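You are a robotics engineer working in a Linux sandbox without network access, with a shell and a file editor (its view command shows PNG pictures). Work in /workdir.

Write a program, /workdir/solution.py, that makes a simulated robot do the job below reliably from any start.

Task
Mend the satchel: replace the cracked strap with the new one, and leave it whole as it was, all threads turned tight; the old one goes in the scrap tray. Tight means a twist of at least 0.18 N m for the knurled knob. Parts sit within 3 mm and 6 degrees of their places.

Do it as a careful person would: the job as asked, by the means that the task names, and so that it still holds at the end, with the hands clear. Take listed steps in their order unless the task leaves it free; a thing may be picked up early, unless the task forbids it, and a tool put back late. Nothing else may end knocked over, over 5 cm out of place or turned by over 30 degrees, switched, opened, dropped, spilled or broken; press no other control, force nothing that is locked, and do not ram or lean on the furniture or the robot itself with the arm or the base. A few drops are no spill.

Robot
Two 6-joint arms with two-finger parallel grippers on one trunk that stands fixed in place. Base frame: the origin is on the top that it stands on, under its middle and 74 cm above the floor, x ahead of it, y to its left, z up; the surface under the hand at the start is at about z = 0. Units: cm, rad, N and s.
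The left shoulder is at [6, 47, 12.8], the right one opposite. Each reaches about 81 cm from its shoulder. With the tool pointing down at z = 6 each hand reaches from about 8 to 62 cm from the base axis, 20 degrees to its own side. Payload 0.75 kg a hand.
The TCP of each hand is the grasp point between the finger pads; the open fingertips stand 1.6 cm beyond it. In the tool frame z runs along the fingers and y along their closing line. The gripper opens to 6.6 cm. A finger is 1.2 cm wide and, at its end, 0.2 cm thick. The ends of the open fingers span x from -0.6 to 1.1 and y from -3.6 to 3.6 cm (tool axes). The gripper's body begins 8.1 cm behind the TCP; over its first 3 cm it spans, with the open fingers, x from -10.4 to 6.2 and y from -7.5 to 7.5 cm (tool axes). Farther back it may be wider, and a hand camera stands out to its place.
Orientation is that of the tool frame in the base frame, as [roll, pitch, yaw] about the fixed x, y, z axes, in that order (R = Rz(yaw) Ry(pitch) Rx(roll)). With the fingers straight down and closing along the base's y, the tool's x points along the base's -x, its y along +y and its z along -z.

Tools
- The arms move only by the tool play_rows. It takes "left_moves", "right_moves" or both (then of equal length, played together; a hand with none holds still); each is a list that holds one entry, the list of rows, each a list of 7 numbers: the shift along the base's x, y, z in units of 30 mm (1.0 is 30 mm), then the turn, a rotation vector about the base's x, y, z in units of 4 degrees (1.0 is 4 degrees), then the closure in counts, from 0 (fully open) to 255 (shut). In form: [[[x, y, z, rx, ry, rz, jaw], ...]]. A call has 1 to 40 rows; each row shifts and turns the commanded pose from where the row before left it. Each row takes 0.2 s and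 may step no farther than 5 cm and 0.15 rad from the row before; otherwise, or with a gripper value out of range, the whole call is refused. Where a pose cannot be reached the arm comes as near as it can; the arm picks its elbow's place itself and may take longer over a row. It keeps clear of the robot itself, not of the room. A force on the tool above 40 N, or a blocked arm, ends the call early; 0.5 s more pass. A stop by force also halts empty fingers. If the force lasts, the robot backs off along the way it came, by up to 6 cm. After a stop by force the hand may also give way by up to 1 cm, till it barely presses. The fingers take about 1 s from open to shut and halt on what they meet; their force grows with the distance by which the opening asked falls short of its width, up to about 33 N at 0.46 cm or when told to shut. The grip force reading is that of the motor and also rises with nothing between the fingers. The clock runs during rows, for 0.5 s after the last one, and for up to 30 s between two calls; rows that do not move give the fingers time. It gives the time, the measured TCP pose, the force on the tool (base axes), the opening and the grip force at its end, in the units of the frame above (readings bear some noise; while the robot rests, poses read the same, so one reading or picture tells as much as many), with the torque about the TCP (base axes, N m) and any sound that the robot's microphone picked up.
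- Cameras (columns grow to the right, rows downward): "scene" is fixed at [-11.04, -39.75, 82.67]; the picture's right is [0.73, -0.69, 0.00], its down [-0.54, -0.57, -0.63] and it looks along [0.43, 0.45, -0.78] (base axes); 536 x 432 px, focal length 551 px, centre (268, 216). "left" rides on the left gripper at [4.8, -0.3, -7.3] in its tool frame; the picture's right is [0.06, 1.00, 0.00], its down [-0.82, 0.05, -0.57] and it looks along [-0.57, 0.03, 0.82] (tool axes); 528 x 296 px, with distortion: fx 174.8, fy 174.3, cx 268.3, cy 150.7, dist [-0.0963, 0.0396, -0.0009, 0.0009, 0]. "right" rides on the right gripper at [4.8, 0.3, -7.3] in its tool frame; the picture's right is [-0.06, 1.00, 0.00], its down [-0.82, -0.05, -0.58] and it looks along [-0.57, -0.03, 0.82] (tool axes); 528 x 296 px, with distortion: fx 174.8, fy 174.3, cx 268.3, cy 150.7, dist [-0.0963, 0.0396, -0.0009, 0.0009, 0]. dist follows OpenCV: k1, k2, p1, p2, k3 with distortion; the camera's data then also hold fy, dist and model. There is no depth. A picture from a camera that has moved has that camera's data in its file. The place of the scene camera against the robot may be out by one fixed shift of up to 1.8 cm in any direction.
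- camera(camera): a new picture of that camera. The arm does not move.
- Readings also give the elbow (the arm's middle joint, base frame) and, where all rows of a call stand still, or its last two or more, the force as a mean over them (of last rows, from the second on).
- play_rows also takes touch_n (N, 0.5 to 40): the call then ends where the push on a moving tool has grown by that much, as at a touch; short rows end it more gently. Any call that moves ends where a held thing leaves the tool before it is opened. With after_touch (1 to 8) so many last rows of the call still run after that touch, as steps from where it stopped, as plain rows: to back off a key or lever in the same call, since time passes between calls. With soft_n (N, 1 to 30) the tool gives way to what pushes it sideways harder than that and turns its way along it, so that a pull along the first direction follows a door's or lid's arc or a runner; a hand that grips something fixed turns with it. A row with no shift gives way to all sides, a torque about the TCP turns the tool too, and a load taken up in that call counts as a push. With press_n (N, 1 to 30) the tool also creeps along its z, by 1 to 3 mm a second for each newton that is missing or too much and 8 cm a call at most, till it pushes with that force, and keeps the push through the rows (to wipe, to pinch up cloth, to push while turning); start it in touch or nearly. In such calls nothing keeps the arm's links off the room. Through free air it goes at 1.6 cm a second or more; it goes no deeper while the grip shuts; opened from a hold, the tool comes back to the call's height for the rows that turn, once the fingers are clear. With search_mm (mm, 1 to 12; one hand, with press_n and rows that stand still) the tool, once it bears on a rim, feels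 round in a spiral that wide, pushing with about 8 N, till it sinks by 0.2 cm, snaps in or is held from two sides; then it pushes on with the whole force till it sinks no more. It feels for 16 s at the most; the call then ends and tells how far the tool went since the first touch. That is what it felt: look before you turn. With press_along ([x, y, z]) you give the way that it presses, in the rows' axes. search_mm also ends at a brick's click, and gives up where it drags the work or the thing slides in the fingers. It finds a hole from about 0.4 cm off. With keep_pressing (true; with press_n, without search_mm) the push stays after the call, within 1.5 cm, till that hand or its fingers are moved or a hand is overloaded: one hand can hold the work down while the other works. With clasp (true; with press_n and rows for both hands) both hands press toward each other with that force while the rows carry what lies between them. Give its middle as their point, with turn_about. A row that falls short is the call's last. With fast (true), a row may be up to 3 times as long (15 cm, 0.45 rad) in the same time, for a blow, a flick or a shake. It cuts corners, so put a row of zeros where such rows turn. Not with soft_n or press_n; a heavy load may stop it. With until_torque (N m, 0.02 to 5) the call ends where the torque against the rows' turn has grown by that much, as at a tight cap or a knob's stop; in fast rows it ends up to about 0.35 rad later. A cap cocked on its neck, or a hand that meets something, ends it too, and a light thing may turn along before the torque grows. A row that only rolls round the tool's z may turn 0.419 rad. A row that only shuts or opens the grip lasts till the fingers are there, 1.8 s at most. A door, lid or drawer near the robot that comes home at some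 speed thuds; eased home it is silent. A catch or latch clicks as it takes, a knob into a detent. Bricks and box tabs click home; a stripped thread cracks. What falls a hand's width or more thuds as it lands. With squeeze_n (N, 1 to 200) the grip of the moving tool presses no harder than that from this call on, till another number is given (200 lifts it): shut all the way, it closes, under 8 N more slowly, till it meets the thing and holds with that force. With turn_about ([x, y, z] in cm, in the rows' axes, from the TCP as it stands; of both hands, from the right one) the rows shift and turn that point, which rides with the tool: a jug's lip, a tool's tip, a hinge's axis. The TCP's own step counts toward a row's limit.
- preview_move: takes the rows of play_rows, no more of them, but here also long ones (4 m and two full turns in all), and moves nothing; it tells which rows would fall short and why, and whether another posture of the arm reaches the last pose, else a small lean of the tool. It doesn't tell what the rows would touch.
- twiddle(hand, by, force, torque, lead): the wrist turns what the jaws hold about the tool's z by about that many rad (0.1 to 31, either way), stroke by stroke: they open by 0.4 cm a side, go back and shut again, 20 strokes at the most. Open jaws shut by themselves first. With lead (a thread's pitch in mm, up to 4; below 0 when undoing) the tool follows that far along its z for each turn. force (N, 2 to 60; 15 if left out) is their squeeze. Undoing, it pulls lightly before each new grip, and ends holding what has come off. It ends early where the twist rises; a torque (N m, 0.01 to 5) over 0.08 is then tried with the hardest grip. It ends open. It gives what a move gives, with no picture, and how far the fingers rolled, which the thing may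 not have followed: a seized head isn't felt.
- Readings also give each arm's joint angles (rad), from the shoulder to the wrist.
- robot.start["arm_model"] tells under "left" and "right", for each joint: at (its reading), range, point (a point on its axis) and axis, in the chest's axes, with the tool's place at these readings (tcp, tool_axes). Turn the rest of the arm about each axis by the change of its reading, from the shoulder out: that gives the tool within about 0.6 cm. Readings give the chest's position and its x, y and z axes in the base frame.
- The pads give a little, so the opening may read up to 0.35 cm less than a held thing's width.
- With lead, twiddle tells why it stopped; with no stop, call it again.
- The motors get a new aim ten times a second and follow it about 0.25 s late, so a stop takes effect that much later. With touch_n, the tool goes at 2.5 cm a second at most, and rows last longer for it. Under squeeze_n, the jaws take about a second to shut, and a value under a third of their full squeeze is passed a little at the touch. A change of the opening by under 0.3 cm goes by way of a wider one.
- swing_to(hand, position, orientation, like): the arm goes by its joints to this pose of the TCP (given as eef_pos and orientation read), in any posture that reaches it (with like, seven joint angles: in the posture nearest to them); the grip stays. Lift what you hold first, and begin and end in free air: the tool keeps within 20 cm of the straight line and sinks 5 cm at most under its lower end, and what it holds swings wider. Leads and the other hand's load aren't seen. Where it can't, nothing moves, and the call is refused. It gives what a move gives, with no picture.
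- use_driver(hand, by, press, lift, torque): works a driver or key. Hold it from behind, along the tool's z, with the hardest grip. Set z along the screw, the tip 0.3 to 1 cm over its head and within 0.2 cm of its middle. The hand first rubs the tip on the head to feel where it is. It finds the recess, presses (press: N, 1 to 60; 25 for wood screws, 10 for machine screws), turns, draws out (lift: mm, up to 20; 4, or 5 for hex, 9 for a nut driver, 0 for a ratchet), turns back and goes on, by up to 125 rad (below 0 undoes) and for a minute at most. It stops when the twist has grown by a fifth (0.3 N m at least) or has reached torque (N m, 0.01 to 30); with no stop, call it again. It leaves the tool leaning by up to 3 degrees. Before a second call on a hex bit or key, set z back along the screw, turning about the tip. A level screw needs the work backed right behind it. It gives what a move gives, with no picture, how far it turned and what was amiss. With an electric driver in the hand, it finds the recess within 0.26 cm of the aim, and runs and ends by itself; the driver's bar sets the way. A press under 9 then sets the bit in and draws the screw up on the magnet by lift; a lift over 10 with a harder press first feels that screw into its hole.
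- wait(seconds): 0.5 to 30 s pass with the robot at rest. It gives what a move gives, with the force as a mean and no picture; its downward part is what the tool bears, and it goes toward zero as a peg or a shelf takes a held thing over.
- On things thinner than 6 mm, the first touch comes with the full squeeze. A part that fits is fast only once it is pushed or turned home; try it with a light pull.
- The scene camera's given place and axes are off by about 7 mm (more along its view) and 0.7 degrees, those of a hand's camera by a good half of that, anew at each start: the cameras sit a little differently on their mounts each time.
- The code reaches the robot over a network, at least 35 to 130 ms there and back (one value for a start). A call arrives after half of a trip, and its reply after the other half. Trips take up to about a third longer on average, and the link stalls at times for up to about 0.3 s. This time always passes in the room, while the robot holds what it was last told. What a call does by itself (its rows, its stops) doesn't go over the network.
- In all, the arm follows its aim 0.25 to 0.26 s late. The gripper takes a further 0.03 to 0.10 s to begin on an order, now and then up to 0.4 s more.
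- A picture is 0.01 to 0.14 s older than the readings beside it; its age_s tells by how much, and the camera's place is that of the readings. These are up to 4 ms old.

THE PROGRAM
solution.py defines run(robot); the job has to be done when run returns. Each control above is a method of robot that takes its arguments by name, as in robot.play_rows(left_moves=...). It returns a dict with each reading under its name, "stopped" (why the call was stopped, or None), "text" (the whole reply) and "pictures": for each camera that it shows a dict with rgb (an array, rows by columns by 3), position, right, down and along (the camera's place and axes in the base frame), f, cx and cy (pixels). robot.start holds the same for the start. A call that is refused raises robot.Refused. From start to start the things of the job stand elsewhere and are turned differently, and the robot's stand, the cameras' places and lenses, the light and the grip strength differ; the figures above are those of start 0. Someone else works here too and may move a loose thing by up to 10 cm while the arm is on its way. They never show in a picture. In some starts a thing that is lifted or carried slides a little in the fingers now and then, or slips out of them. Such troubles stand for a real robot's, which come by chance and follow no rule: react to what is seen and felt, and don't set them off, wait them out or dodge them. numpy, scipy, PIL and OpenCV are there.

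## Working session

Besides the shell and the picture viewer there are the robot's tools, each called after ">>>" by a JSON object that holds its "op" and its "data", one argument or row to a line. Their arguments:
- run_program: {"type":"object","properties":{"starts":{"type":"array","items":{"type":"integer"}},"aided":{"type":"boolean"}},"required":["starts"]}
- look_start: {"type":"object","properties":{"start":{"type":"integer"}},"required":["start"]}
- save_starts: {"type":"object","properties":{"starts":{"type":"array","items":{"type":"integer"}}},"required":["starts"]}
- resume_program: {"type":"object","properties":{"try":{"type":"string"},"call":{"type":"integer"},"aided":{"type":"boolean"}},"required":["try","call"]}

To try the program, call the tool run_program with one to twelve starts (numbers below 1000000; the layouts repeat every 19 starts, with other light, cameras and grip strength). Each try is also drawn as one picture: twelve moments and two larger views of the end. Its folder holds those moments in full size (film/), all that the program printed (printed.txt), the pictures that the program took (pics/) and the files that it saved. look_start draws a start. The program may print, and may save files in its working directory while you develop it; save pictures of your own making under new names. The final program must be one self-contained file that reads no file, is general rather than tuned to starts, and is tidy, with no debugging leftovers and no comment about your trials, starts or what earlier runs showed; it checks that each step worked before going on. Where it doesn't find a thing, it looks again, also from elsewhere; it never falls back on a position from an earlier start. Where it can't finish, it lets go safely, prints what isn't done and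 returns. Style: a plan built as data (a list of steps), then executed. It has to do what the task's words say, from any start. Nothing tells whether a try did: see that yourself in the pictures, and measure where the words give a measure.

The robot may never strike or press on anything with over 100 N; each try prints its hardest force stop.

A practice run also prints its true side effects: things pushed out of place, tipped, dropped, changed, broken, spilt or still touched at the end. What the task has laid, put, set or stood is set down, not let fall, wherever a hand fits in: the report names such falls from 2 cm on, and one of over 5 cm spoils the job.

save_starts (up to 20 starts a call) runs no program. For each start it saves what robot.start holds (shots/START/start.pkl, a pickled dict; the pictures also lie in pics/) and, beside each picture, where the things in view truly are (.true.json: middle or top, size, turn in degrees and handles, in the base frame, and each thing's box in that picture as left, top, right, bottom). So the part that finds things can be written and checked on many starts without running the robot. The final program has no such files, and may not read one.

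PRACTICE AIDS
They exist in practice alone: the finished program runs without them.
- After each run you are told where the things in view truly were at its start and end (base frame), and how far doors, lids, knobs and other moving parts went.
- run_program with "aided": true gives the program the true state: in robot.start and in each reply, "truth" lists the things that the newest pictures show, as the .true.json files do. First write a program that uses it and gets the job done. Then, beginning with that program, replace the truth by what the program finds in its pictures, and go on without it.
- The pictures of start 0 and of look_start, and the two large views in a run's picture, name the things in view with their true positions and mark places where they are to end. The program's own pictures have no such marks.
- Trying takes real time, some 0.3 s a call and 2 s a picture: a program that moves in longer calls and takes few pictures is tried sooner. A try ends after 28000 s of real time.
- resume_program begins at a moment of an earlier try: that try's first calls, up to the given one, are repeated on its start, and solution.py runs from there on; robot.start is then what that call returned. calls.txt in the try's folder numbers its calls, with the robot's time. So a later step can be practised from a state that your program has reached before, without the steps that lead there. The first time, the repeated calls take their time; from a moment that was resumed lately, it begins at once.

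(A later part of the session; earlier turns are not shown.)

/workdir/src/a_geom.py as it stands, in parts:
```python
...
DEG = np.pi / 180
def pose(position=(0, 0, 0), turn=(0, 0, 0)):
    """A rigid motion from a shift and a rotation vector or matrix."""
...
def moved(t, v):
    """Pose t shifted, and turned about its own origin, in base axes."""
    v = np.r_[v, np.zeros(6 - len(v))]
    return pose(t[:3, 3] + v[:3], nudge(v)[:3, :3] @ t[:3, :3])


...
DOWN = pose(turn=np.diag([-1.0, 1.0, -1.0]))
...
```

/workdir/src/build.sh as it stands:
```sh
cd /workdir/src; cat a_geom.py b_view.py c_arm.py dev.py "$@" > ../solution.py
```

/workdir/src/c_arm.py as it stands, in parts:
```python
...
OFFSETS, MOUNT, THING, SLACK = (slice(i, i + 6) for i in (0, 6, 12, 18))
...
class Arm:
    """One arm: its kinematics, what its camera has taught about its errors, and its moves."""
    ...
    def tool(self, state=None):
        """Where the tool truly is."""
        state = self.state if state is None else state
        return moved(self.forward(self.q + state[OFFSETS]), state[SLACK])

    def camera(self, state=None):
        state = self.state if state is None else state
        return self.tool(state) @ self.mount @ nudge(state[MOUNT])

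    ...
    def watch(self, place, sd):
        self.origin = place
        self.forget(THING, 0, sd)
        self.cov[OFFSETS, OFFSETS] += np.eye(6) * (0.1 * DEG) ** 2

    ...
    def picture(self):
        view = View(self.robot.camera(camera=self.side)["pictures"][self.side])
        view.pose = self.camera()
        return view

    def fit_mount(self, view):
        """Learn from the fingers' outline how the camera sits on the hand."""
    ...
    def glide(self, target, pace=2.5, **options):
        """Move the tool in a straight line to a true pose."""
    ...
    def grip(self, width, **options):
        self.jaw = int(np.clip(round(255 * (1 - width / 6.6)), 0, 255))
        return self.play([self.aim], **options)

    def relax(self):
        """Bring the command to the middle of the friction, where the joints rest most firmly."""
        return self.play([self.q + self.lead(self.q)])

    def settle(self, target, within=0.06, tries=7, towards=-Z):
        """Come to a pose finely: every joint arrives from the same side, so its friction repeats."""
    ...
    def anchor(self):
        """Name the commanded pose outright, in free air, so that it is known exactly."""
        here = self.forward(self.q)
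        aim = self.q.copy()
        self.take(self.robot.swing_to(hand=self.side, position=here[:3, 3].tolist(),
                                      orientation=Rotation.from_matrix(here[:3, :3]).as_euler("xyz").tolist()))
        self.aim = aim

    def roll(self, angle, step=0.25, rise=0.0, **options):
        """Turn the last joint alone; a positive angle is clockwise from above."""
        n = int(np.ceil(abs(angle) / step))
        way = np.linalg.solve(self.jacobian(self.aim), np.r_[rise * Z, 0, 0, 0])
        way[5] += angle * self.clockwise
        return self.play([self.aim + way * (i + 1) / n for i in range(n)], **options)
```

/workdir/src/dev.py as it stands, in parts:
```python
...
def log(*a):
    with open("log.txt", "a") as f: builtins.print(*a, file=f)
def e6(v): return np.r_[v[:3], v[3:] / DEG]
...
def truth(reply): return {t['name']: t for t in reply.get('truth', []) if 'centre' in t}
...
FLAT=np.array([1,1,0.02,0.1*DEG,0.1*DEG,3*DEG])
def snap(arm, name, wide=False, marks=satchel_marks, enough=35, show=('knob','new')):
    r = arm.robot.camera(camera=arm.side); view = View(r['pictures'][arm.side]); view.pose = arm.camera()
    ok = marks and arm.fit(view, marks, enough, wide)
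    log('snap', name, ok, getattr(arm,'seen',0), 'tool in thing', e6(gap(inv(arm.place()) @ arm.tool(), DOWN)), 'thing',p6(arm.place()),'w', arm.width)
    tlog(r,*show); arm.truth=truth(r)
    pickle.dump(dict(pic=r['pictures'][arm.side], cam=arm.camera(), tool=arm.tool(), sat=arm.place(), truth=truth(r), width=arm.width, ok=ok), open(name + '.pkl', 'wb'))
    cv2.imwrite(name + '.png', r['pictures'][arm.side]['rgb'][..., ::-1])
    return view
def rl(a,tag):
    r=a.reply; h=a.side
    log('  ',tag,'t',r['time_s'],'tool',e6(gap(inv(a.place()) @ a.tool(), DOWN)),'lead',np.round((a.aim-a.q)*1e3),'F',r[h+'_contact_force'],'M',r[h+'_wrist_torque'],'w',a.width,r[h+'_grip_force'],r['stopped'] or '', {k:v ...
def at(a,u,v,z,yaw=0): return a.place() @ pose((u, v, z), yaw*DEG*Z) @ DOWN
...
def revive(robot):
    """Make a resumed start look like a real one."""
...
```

View /workdir/my/a.png

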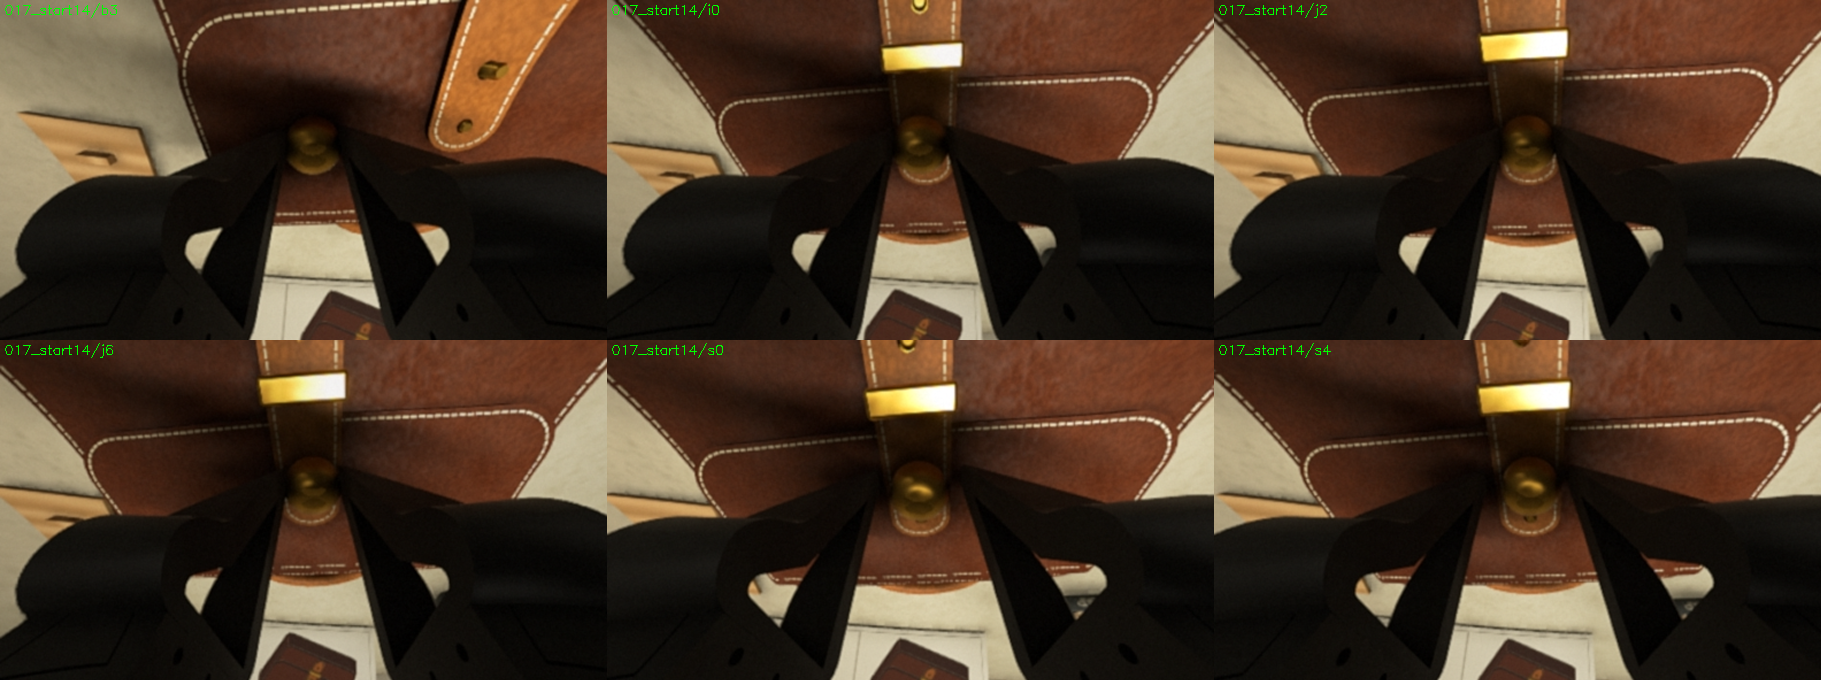

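```bash
cd /workdir/src; tail -1 ../runs/017_start14/calls.txt; cat > x9.py <<'E'
START=14
def run(robot):
    revive(robot)
    a=Arm(robot,'right'); T=truth(robot.start); k=T['leather satchel']
    a.anchor(); a.glide(moved(a.tool(),Z*6)); a.grip(6.6); a.glide(pose((32,-26,22))@DOWN); log('mount', a.fit_mount(a.picture()), e6(a.state[MOUNT]))
    sat=pose((*k['centre'][:2],6),(k['yaw']+90)*DEG*Z)@pose((-3,0,0)); a.watch(sat,FLAT)
    a.glide(moved(at(a,-2,0,13),[0,-3,0])); snap(a,'b0',True); a.glide(at(a,-2,0,7)); snap(a,'b1')
    a.glide(at(a,0,0,4.5)); a.grip(4.0); snap(a,'b2'); a.glide(at(a,0,0,2.8))
    for i in range(3):
        a.settle(at(a,0,0,2.35-0.08*i)); a.relax(); q6=a.aim[5]; a.roll(-2.95-q6); a.grip(0,squeeze_n=20 if i<2 else 200); rl(a,'grip')
        n=4 if i==0 else 40; high=0
        for k in range(n):
            a.roll(5.9/n if i<2 else 0.04); rl(a,f'on {k}'); 
            if '\n' in a.reply['text'] and ('sound' in a.reply['text'] or 'crack' in a.reply['text']): log(a.reply['text'])
            m=a.reply['right_wrist_torque'][2]
            if i>0 and m>0.3: high+=1
            if high>2 : break
        a.grip(4.0); a.roll(q6-a.aim[5]); snap(a,f's{i+1}')
    log(robot.camera(camera='right')['truth'])
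    a.glide(at(a,0,0,8))
E
sh build.sh x9.py
```

```text
374 566.2 s camera
```

>>> {"op": "resume_program", "data": {
  "try": "017_start14",
  "call": 374,
  "aided": true
}}

```text
start 14: the program ran to its end; ended at 697 s after 126 calls; force stops 0; side effects: none; picture: runs/018_start14/film.png
truly, at the start (base frame, cm): leather satchel middle [24.2, -0.8, 3.6], turned -75.0 degrees; new strap middle [36.5, -32.4, 0.6], turned -76.0 degrees; knurled knob middle [21.3, -1.6, 7.2], turned -75.0 degrees; cracked strap middle [18.8, -2.3, 6.6], turned -75.0 degrees; scrap tray top [43.4, 27.5, 0.4], turned -75.0 degrees; scrap tray middle [43.4, 27.5, 1.3], turned -75.0 degrees; strap rest middle [38.2, -25.5, 0.9], turned -85.0 degrees; leaflet middle [60.7, -5.4, 13.3], turned -84.0 degrees
truly, at the end (base frame, cm): leather satchel middle [23.4, -3.3, 3.6], turned -73.0 degrees; new strap middle [18.0, -5.0, 6.6], turned -73.0 degrees; knurled knob middle [20.5, -4.1, 7.2], turned -176.0 degrees; cracked strap middle [44.0, 27.4, 1.0], turned -75.0 degrees; scrap tray top [43.5, 27.1, 0.4], turned -74.0 degrees; scrap tray middle [43.5, 27.1, 1.3], turned -74.0 degrees; strap rest middle [38.2, -25.4, 0.9], turned -86.0 degrees; leaflet middle [60.7, -5.4, 13.3], turned -84.0 degrees
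```

```bash
cd /workdir; cat runs/018_start14/log.txt | cut -c1-220 | head -120
```

```text
start keys ['stopped', 'text', 'time_s', 'left_eef_pos', 'left_orientation', 'left_contact_force', 'left_wrist_torque', 'left_grip_width', 'left_grip_force', 'left_joint angles', 'left_elbow', 'right_eef_pos', 'right_ori
mount True [-0.25  0.21  0.18 -0.07 -0.13 -0.4 ]
snap b0 True 109 tool in thing [-2.87 -3.66 12.84 -1.    2.15 -0.36] thing [19.94 -3.95  6.    0.   -0.01 16.73] w 6.6
    true new strap [18.0, -4.9, 6.6] -73.0 0 [6.0, 7.2]
    true knurled knob [20.5, -4.1, 7.4] -130.0 0 [6.6, 8.2]
snap b1 True 84 tool in thing [-1.97  0.01  7.02  0.02  0.18 -0.15] thing [19.91 -3.97  6.   -0.   -0.01 16.93] w 6.6
    true new strap [18.0, -4.9, 6.6] -73.0 0 [6.0, 7.2]
    true knurled knob [20.5, -4.1, 7.4] -130.0 0 [6.6, 8.2]
snap b2 True 79 tool in thing [ 0.01 -0.14  4.2  -0.52  0.27 -0.23] thing [19.92 -3.97  6.    0.   -0.01 16.98] w 4.0
    true new strap [18.0, -4.9, 6.6] -73.0 0 [6.0, 7.2]
    true knurled knob [20.5, -4.1, 7.4] -130.0 0 [6.6, 8.2]
   grip t 593.5 tool [  -0.04   -0.08    2.41    0.03   -0.07 -135.81] lead [ -0. -19.  -8.   1.  -3.  -3.] F [0.9, 0.9, 0.0] M [-0.07, 0.06, 0.03] w 2.5 19.7  
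   on 0 t 595.3 tool [ -0.03   0.01   2.39  -0.19  -0.25 140.43] lead [ -2. -19.  -8.   3.   0.   8.] F [0.7, 1.4, 0.6] M [-0.14, 0.04, 0.1] w 2.5 19.1  
   on 1 t 597.1 tool [ 0.   -0.01  2.37 -0.02 -0.25 56.16] lead [ -1. -20.  -8.   2.  -0.  13.] F [-0.2, 0.1, 0.4] M [-0.11, -0.03, 0.11] w 2.5 19.1  
   on 2 t 598.9 tool [  0.02  -0.1    2.35  -0.04  -0.3  -28.16] lead [ -1. -19.  -9.   5.  -1.  16.] F [0.1, -0.3, 0.1] M [-0.01, -0.05, 0.02] w 2.5 19.0  
   on 3 t 600.7 tool [  -0.04   -0.1     2.34   -0.     -0.07 -112.99] lead [  0. -19. -10.   1.  -1.  12.] F [0.2, 0.1, 0.3] M [-0.05, -0.16, 0.07] w 2.5 18.7  
snap s1 True 80 tool in thing [-0.02 -0.02  2.39 -0.03 -0.05 -0.46] thing [19.9  -4.04  6.   -0.   -0.01 16.95] w 4.0
    true new strap [18.0, -4.9, 6.6] -73.0 0 [6.0, 7.2]
    true knurled knob [20.5, -4.1, 7.3] -108.0 0 [6.5, 8.1]
   grip t 616.0 tool [   0.02   -0.01    2.26    0.09   -0.24 -135.79] lead [ -0. -19.  -7.   2.  -3.  -6.] F [-0.5, -0.9, 0.2] M [-0.04, 0.1, -0.06] w 2.5 19.4  
   on 0 t 616.8 tool [   0.01   -0.01    2.25    0.05   -0.24 -143.17] lead [ -0. -19.  -7.   1.  -3.  13.] F [-0.1, -0.3, 0.7] M [-0.06, -0.06, 0.07] w 2.5 18.9  
   on 1 t 617.8 tool [   0.01   -0.01    2.25    0.13   -0.25 -151.57] lead [ -1. -19.  -7.   2.  -3.  13.] F [-0.1, 0.1, 0.6] M [-0.11, -0.03, 0.03] w 2.5 19.4  
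   on 2 t 618.5 tool [   0.01   -0.01    2.25    0.13   -0.2  -160.16] lead [ -0. -19.  -7.   1.  -3.  11.] F [1.1, 0.0, -1.1] M [-0.08, 0.02, 0.07] w 2.5 19.3  
   on 3 t 619.3 tool [   0.01   -0.01    2.24    0.11   -0.24 -168.86] lead [ -0. -20.  -7.   2.  -3.   7.] F [1.7, 0.8, -0.4] M [-0.08, -0.01, 0.08] w 2.5 19.2  
   on 4 t 620.1 tool [   0.02    0.      2.25    0.17   -0.15 -177.17] lead [ -0. -19.  -7.   1.  -2.   9.] F [0.2, 0.0, 0.6] M [-0.12, -0.04, 0.07] w 2.5 19.1  
   on 5 t 620.9 tool [  0.02   0.     2.25  -0.21   0.14 174.64] lead [ -0. -19.  -7.   2.  -2.  14.] F [0.4, 0.4, -0.2] M [-0.11, 0.0, 0.04] w 2.5 19.4  
   on 6 t 621.7 tool [  0.01   0.01   2.25  -0.19   0.07 165.93] lead [ -0. -19.  -7.   1.  -2.   9.] F [0.5, -0.4, 0.2] M [-0.09, 0.05, 0.08] w 2.5 19.2  
   on 7 t 622.5 tool [  0.02   0.01   2.24  -0.23   0.11 157.75] lead [ -1. -20.  -7.   2.  -3.  14.] F [0.0, 0.3, 1.2] M [-0.07, 0.01, 0.06] w 2.5 19.6  
   on 8 t 623.3 tool [  0.01   0.     2.23  -0.22   0.13 149.08] lead [ -1. -20.  -7.   2.  -3.  10.] F [0.2, 0.2, -0.4] M [-0.11, 0.06, 0.09] w 2.5 19.1  
   on 9 t 624.0 tool [  0.01   0.01   2.24  -0.19   0.05 140.76] lead [ -0. -20.  -7.   2.  -3.  13.] F [0.7, 0.6, -0.8] M [-0.13, 0.01, 0.07] w 2.5 18.9  
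   on 10 t 624.8 tool [  0.02   0.01   2.23  -0.1    0.02 132.14] lead [  0. -20.  -7.   0.  -3.  11.] F [1.2, 0.8, -0.3] M [-0.08, 0.04, 0.04] w 2.5 19.2  
   on 11 t 625.7 tool [  0.02   0.02   2.22  -0.11   0.02 123.8 ] lead [ -0. -20.  -7.   0.  -3.  12.] F [-0.2, 2.1, -0.3] M [0.06, 0.05, 0.06] w 2.5 19.0  
   on 12 t 626.6 tool [  0.01   0.     2.22  -0.14   0.07 115.2 ] lead [ -0. -20.  -7.   1.  -4.  10.] F [0.9, -0.3, 0.1] M [-0.1, 0.17, 0.07] w 2.5 19.3  
   on 13 t 627.4 tool [  0.02   0.01   2.22  -0.24   0.02 106.83] lead [ -1. -20.  -7.   2.  -3.  10.] F [-0.2, -0.6, -0.4] M [-0.09, 0.05, 0.09] w 2.5 20.0  
   on 14 t 628.2 tool [ 0.01  0.01  2.22 -0.15  0.02 98.51] lead [ -0. -20.  -7.   1.  -4.  13.] F [0.4, 0.2, -0.3] M [-0.03, 0.02, 0.05] w 2.5 19.1  
   on 15 t 629.0 tool [ 0.02  0.01  2.22 -0.16  0.   89.81] lead [ -0. -20.  -7.   1.  -3.   9.] F [1.2, 0.5, -0.5] M [-0.01, 0.05, 0.05] w 2.5 19.1  
   on 16 t 629.8 tool [ 0.03  0.01  2.22 -0.14 -0.03 81.26] lead [  0. -20.  -7.   1.  -3.   7.] F [-0.1, 0.1, 0.0] M [0.0, 0.03, 0.08] w 2.5 19.8  
   on 17 t 630.7 tool [ 0.03  0.01  2.22 -0.12 -0.04 72.9 ] lead [  0. -20.  -7.   0.  -3.   9.] F [0.0, 1.3, 0.2] M [-0.01, 0.12, 0.06] w 2.5 19.1  
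   on 18 t 631.5 tool [ 0.02  0.01  2.21 -0.12 -0.01 64.52] lead [  0. -20.  -7.   0.  -4.  10.] F [0.7, 0.5, 0.8] M [-0.01, -0.01, 0.06] w 2.5 19.7  
   on 19 t 632.3 tool [ 0.04  0.01  2.22 -0.12 -0.06 56.12] lead [  0. -20.  -7.   0.  -3.  11.] F [0.6, -1.1, -0.1] M [0.03, 0.01, 0.06] w 2.5 19.3  
   on 20 t 633.1 tool [ 0.03  0.    2.21 -0.15 -0.05 47.81] lead [  0. -21.  -7.   1.  -3.  14.] F [0.3, -0.8, -0.5] M [0.04, 0.02, 0.04] w 2.5 19.7  
   on 21 t 633.9 tool [ 0.04 -0.    2.2  -0.09 -0.   39.44] lead [  1. -21.  -7.  -1.  -4.  16.] F [0.3, -0.7, -0.3] M [0.07, 0.02, 0.07] w 2.5 19.7  
   on 22 t 634.7 tool [ 0.05 -0.    2.21 -0.1  -0.09 30.92] lead [  1. -20.  -7.   0.  -3.  14.] F [0.7, 0.0, -1.3] M [0.08, -0.02, 0.04] w 2.5 19.4  
   on 23 t 635.4 tool [ 0.05 -0.01  2.2  -0.14 -0.07 22.27] lead [  1. -21.  -7.   0.  -3.  11.] F [0.1, 0.3, 0.8] M [0.01, 0.1, 0.05] w 2.5 19.1  
   on 24 t 636.2 tool [ 0.03 -0.    2.21 -0.09 -0.03 14.02] lead [  1. -20.  -7.  -1.  -4.  15.] F [0.3, -0.5, 0.0] M [0.14, -0.06, 0.07] w 2.5 19.3  
   on 25 t 637.0 tool [ 0.04 -0.01  2.21 -0.12 -0.06  5.26] lead [  1. -20.  -7.  -0.  -4.   9.] F [0.2, -0.4, 0.4] M [-0.01, 0.08, 0.07] w 2.5 19.3  
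   on 26 t 638.0 tool [ 0.04 -0.01  2.21 -0.09 -0.09 -3.27] lead [  1. -20.  -7.  -0.  -3.   8.] F [0.0, -0.6, 0.0] M [0.1, 0.03, 0.1] w 2.5 19.3  
   on 27 t 638.8 tool [  0.04  -0.01   2.21  -0.07  -0.07 -11.64] lead [  1. -20.  -7.  -1.  -3.  10.] F [0.4, -0.4, 0.6] M [-0.03, 0.09, 0.06] w 2.5 19.4  
   on 28 t 639.6 tool [  0.04  -0.03   2.21  -0.12  -0.11 -20.24] lead [  1. -20.  -8.  -0.  -3.   7.] F [0.1, 0.9, 0.6] M [-0.04, 0.12, 0.03] w 2.5 19.1  
   on 29 t 640.3 tool [  0.03  -0.03   2.2   -0.12  -0.16 -28.53] lead [  0. -20.  -8.   1.  -2.   9.] F [-0.1, 0.0, -0.6] M [-0.06, 0.08, 0.06] w 2.5 19.2  
   on 30 t 641.1 tool [  0.04  -0.02   2.2   -0.07  -0.13 -36.67] lead [  1. -20.  -8.  -0.  -2.  15.] F [0.2, 0.2, 0.0] M [0.0, 0.02, 0.09] w 2.5 18.9  
   on 31 t 641.9 tool [  0.03  -0.04   2.2   -0.12  -0.13 -45.16] lead [  1. -20.  -8.  -0.  -3.  14.] F [0.4, -1.0, -0.6] M [-0.12, 0.04, 0.05] w 2.5 18.5  
   on 32 t 642.7 tool [  0.03  -0.04   2.2   -0.12  -0.18 -53.71] lead [  0. -20.  -8.   1.  -3.  12.] F [0.2, -0.1, 0.1] M [-0.02, 0.03, 0.09] w 2.5 19.4  
   on 33 t 643.5 tool [  0.03  -0.03   2.19  -0.09  -0.14 -62.36] lead [  1. -20.  -8.  -0.  -2.   9.] F [0.2, 0.8, 1.7] M [-0.06, 0.15, 0.06] w 2.5 19.6  
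   on 34 t 644.4 tool [  0.03  -0.03   2.2   -0.06  -0.21 -70.95] lead [  0. -20.  -8.   1.  -2.   6.] F [0.5, 1.4, 0.3] M [-0.03, 0.16, 0.06] w 2.5 19.1  
   on 35 t 645.2 tool [  0.01  -0.03   2.19  -0.06  -0.19 -78.89] lead [ -0. -20.  -9.   0.  -1.  15.] F [-0.1, 0.5, 0.0] M [-0.01, 0.0, 0.08] w 2.5 18.9  
   on 36 t 646.0 tool [  0.01  -0.04   2.18  -0.07  -0.21 -87.6 ] lead [ -0. -20.  -9.   1.  -2.  10.] F [0.7, -0.2, 0.0] M [-0.08, 0.16, 0.04] w 2.5 19.2  
   on 37 t 646.8 tool [  0.01  -0.05   2.19  -0.05  -0.22 -96.34] lead [  0. -19.  -9.   1.  -2.   5.] F [0.5, 0.7, 0.5] M [-0.07, 0.14, 0.05] w 2.5 19.8  
   on 38 t 647.5 tool [   0.     -0.04    2.18    0.01   -0.21 -104.61] lead [ -0. -19. -10.   1.  -0.   8.] F [0.3, 0.3, 0.4] M [-0.07, 0.11, 0.03] w 2.5 19.4  
   on 39 t 648.3 tool [   0.01   -0.04    2.19    0.04   -0.18 -112.89] lead [  0. -19. -10.   1.   0.  11.] F [1.1, 0.6, -0.8] M [0.05, -0.02, 0.08] w 2.5 19.3  
snap s2 True 79 tool in thing [-0.1   0.06  2.21 -0.16 -0.19 -0.61] thing [19.89 -4.08  6.   -0.01 -0.01 16.97] w 4.0
    true new strap [18.0, -5.0, 6.6] -73.0 0 [6.0, 7.2]
    true knurled knob [20.5, -4.2, 7.2] -85.0 0 [6.4, 8.0]
   grip t 659.5 tool [   0.05    0.03    2.24    0.29    0.07 -136.09] lead [  1. -18.  -8.   1.   3.  -9.] F [-0.6, 1.4, 0.7] M [-0.17, -0.07, -0.08] w 2.5 33.3  
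   on 0 t 660.2 tool [   0.05    0.03    2.23    0.3     0.03 -137.25] lead [  0. -19.  -8.   1.   3.  10.] F [0.1, 1.1, 0.7] M [-0.02, -0.12, 0.06] w 2.5 33.0  
   on 1 t 661.0 tool [   0.05    0.02    2.24    0.32    0.04 -139.61] lead [  0. -18.  -9.   2.   3.   9.] F [0.6, 2.9, -0.6] M [-0.09, -0.15, 0.09] w 2.5 32.9  
   on 2 t 661.8 tool [   0.05    0.02    2.23    0.32    0.01 -142.12] lead [  0. -18.  -8.   2.   3.   5.] F [0.0, 0.3, 0.5] M [0.03, -0.09, 0.07] w 2.5 33.4  
   on 3 t 662.6 tool [   0.05    0.03    2.24    0.33    0.09 -144.35] lead [  0. -18.  -9.   1.   4.   6.] F [0.3, 0.3, -1.4] M [0.06, -0.03, 0.1] w 2.5 33.2  
   on 4 t 663.4 tool [   0.06    0.03    2.23    0.33    0.06 -146.52] lead [  0. -19.  -8.   2.   3.   8.] F [-0.3, -0.3, 0.2] M [0.04, -0.08, 0.04] w 2.5 33.3  
   on 5 t 664.1 tool [   0.06    0.03    2.23    0.31    0.08 -149.02] lead [  0. -19.  -8.   1.   3.   5.] F [0.4, 0.5, -0.3] M [0.06, -0.07, 0.06] w 2.5 32.6  
   on 6 t 665.0 tool [   0.06    0.02    2.23    0.36    0.01 -151.21] lead [ -0. -19.  -8.   3.   3.   6.] F [0.7, 0.7, -0.3] M [0.1, -0.04, 0.07] w 2.5 33.5  
   on 7 t 665.7 tool [   0.07    0.02    2.23    0.36    0.04 -153.61] lead [  0. -19.  -8.   2.   3.   5.] F [0.3, 0.8, 0.2] M [0.02, -0.03, 0.04] w 2.5 32.8  
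   on 8 t 666.5 tool [   0.07    0.02    2.23    0.36    0.07 -156.  ] lead [  0. -19.  -8.   2.   3.   3.] F [0.0, 0.4, 0.2] M [0.08, -0.03, 0.03] w 2.5 32.7  
   on 9 t 667.3 tool [   0.07    0.01    2.23    0.38    0.   -157.99] lead [  0. -19.  -8.   3.   3.   8.] F [0.8, 1.4, 0.6] M [0.04, -0.01, 0.06] w 2.5 33.1  
   on 10 t 668.1 tool [   0.06    0.01    2.23    0.41   -0.01 -160.49] lead [ -0. -19.  -8.   4.   3.   3.] F [0.8, 1.6, -0.4] M [0.05, -0.02, 0.03] w 2.5 33.6  
   on 11 t 668.9 tool [   0.06    0.      2.21    0.33   -0.05 -162.79] lead [ -0. -19.  -8.   3.   2.   4.] F [0.9, 0.0, -0.4] M [0.1, -0.07, 0.06] w 2.5 33.1  
   on 12 t 669.7 tool [   0.06    0.01    2.22    0.33   -0.06 -165.19] lead [ -0. -19.  -7.   3.   1.   2.] F [-0.1, -0.3, 0.3] M [0.07, -0.03, 0.06] w 2.5 32.6  
   on 13 t 670.5 tool [   0.06    0.01    2.22    0.33   -0.01 -167.29] lead [  0. -19.  -8.   3.   2.   5.] F [0.4, 0.5, 0.0] M [0.09, -0.04, 0.05] w 2.5 33.2  
   on 14 t 671.2 tool [   0.06    0.01    2.22    0.37   -0.04 -169.53] lead [ -0. -19.  -8.   4.   2.   6.] F [0.2, 0.0, -0.3] M [0.05, -0.01, 0.09] w 2.5 32.8  
   on 15 t 672.0 tool [   0.06    0.02    2.23    0.29    0.01 -171.9 ] lead [  0. -20.  -7.   3.   1.   5.] F [0.1, 0.3, 0.0] M [0.12, -0.03, 0.09] w 2.5 32.8  
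   on 16 t 672.8 tool [   0.07    0.02    2.23    0.39   -0.02 -174.29] lead [ -0. -19.  -7.   4.   1.   3.] F [0.2, -0.5, -0.2] M [0.12, -0.01, 0.07] w 2.5 32.3  
   on 17 t 673.6 tool [   0.08    0.01    2.23    0.35    0.02 -176.57] lead [  0. -19.  -7.   3.   2.   4.] F [0.1, 0.9, 0.2] M [0.15, -0.03, 0.06] w 2.5 33.3  
   on 18 t 674.4 tool [   0.07   -0.      2.22    0.3    -0.06 -178.93] lead [  0. -20.  -7.   3.   0.   2.] F [1.0, -1.3, 0.0] M [0.04, -0.02, 0.04] w 2.5 33.0  
   on 19 t 675.2 tool [  0.07  -0.     2.22  -0.35   0.09 178.72] lead [  0. -20.  -7.   4.   0.   1.] F [1.4, -0.6, -0.2] M [0.12, 0.0, 0.05] w 2.5 32.7  
   on 20 t 676.0 tool [  0.07   0.01   2.22  -0.33  -0.01 176.82] lead [  0. -19.  -7.   3.   1.   8.] F [-0.2, -0.4, -0.5] M [0.13, -0.02, 0.06] w 2.5 33.3  
   on 21 t 676.8 tool [  0.07   0.     2.22  -0.38   0.02 174.42] lead [  0. -19.  -7.   4.   1.   6.] F [0.2, -0.3, 0.2] M [0.1, -0.02, 0.06] w 2.5 33.7  
   on 22 t 677.6 tool [  0.07  -0.01   2.22  -0.29   0.06 172.11] lead [  0. -20.  -7.   3.  -0.   6.] F [0.7, 0.0, -0.7] M [0.15, -0.01, 0.03] w 2.5 32.8  
   on 23 t 678.4 tool [  0.07  -0.01   2.23  -0.32   0.07 169.87] lead [  0. -20.  -7.   4.  -0.   6.] F [1.0, -0.3, 0.1] M [0.12, -0.03, 0.01] w 2.5 32.8  
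   on 24 t 679.1 tool [  0.07  -0.01   2.23  -0.26   0.07 167.52] lead [  1. -20.  -6.   3.  -1.   6.] F [0.2, -0.7, 0.0] M [0.13, -0.04, 0.09] w 2.5 33.1  
   on 25 t 680.0 tool [  0.07  -0.01   2.22  -0.27   0.04 165.22] lead [  0. -20.  -7.   3.  -0.   6.] F [-0.2, 0.2, 0.1] M [0.08, -0.05, 0.06] w 2.5 32.8  
   on 26 t 680.7 tool [  0.06  -0.01   2.22  -0.28   0.11 162.8 ] lead [  0. -20.  -6.   4.  -1.   3.] F [1.3, -0.2, 0.0] M [0.11, 0.0, 0.06] w 2.5 32.9  
   on 27 t 681.5 tool [  0.06  -0.01   2.22  -0.29   0.07 160.4 ] lead [  0. -20.  -6.   4.  -1.   1.] F [0.2, 0.0, 0.0] M [0.12, 0.01, 0.05] w 2.5 32.9  
   on 28 t 682.3 tool [  0.05  -0.02   2.21  -0.25   0.11 158.2 ] lead [  0. -20.  -6.   4.  -1.   3.] F [0.7, 0.0, 0.9] M [0.12, -0.01, 0.05] w 2.5 33.2  
   on 29 t 683.3 tool [  0.07  -0.02   2.22  -0.18   0.04 156.04] lead [  1. -20.  -7.   2.  -1.   6.] F [0.3, 1.0, -0.6] M [0.01, -0.07, 0.07] w 2.5 33.0  
   on 30 t 684.1 tool [  0.06  -0.02   2.22  -0.15   0.03 153.63] lead [  1. -20.  -7.   2.  -1.   4.] F [0.5, -0.9, -0.5] M [0.08, -0.02, 0.04] w 2.5 33.3  
   on 31 t 684.9 tool [  0.06  -0.02   2.22  -0.12   0.02 151.22] lead [  1. -20.  -7.   2.  -1.   3.] F [0.5, -0.4, 0.5] M [0.18, -0.04, 0.07] w 2.5 33.4  
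   on 32 t 685.7 tool [  0.07  -0.02   2.22  -0.23   0.04 148.94] lead [  1. -20.  -7.   3.  -1.   2.] F [0.7, 0.0, -0.6] M [0.18, -0.05, 0.08] w 2.5 32.8  
   on 33 t 686.5 tool [  0.06  -0.02   2.21  -0.18   0.06 147.05] lead [  1. -20.  -7.   3.  -1.   9.] F [0.0, 0.4, 0.7] M [0.27, -0.11, 0.05] w 2.5 32.9  
   on 34 t 687.4 tool [  0.05  -0.03   2.21  -0.11   0.06 144.74] lead [  1. -20.  -6.   2.  -2.   9.] F [1.3, 1.1, 0.3] M [0.17, -0.14, 0.09] w 2.5 33.2  
   on 35 t 688.1 tool [  0.05  -0.02   2.22  -0.08   0.03 142.29] lead [  1. -20.  -6.   1.  -2.   7.] F [0.6, 0.5, 0.7] M [0.17, -0.05, 0.03] w 2.5 33.1  
   on 36 t 688.9 tool [  0.05  -0.02   2.22  -0.1    0.06 140.21] lead [  1. -20.  -6.   2.  -2.  11.] F [0.8, 1.4, 0.7] M [0.02, -0.16, 0.05] w 2.5 33.5  
   on 37 t 689.7 tool [  0.05  -0.03   2.22  -0.02   0.07 137.82] lead [  2. -20.  -6.   0.  -3.  10.] F [0.5, 0.1, 0.3] M [0.22, -0.06, 0.06] w 2.5 33.3  
   on 38 t 690.5 tool [  0.04  -0.03   2.22  -0.01   0.08 135.39] lead [  2. -20.  -6.   0.  -3.   7.] F [0.7, 0.8, 0.2] M [0.17, -0.04, 0.05] w 2.5 33.2  
   on 39 t 691.3 tool [  0.05  -0.03   2.21   0.     0.02 133.  ] lead [  2. -20.  -6.   0.  -2.   6.] F [0.7, 0.8, -0.3] M [0.11, -0.03, 0.08] w 2.5 33.3  
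snap s3 True 79 tool in thing [ 0.17  0.12  2.21  0.34 -0.39  0.28] thing [19.89 -4.09  6.   -0.   -0.   17.09] w 4.0
    true new strap [18.0, -5.0, 6.6] -73.0 0 [6.0, 7.2]
    true knurled knob [20.5, -4.1, 7.2] -176.0 0 [6.4, 8.0]
[{'name': 'leather satchel', 'centre': [23.4, -3.3, 3.6], 'size': [26.2, 24.2, 7.2], 'yaw': -73.0, 'tilt': 0, 'foot_top_z': [0.0, 7.2]}, {'name': 'new strap', 'centre': [18.0, -5.0, 6.6], 'size': [3.7, 12.8, 1.2], 'yaw':
```

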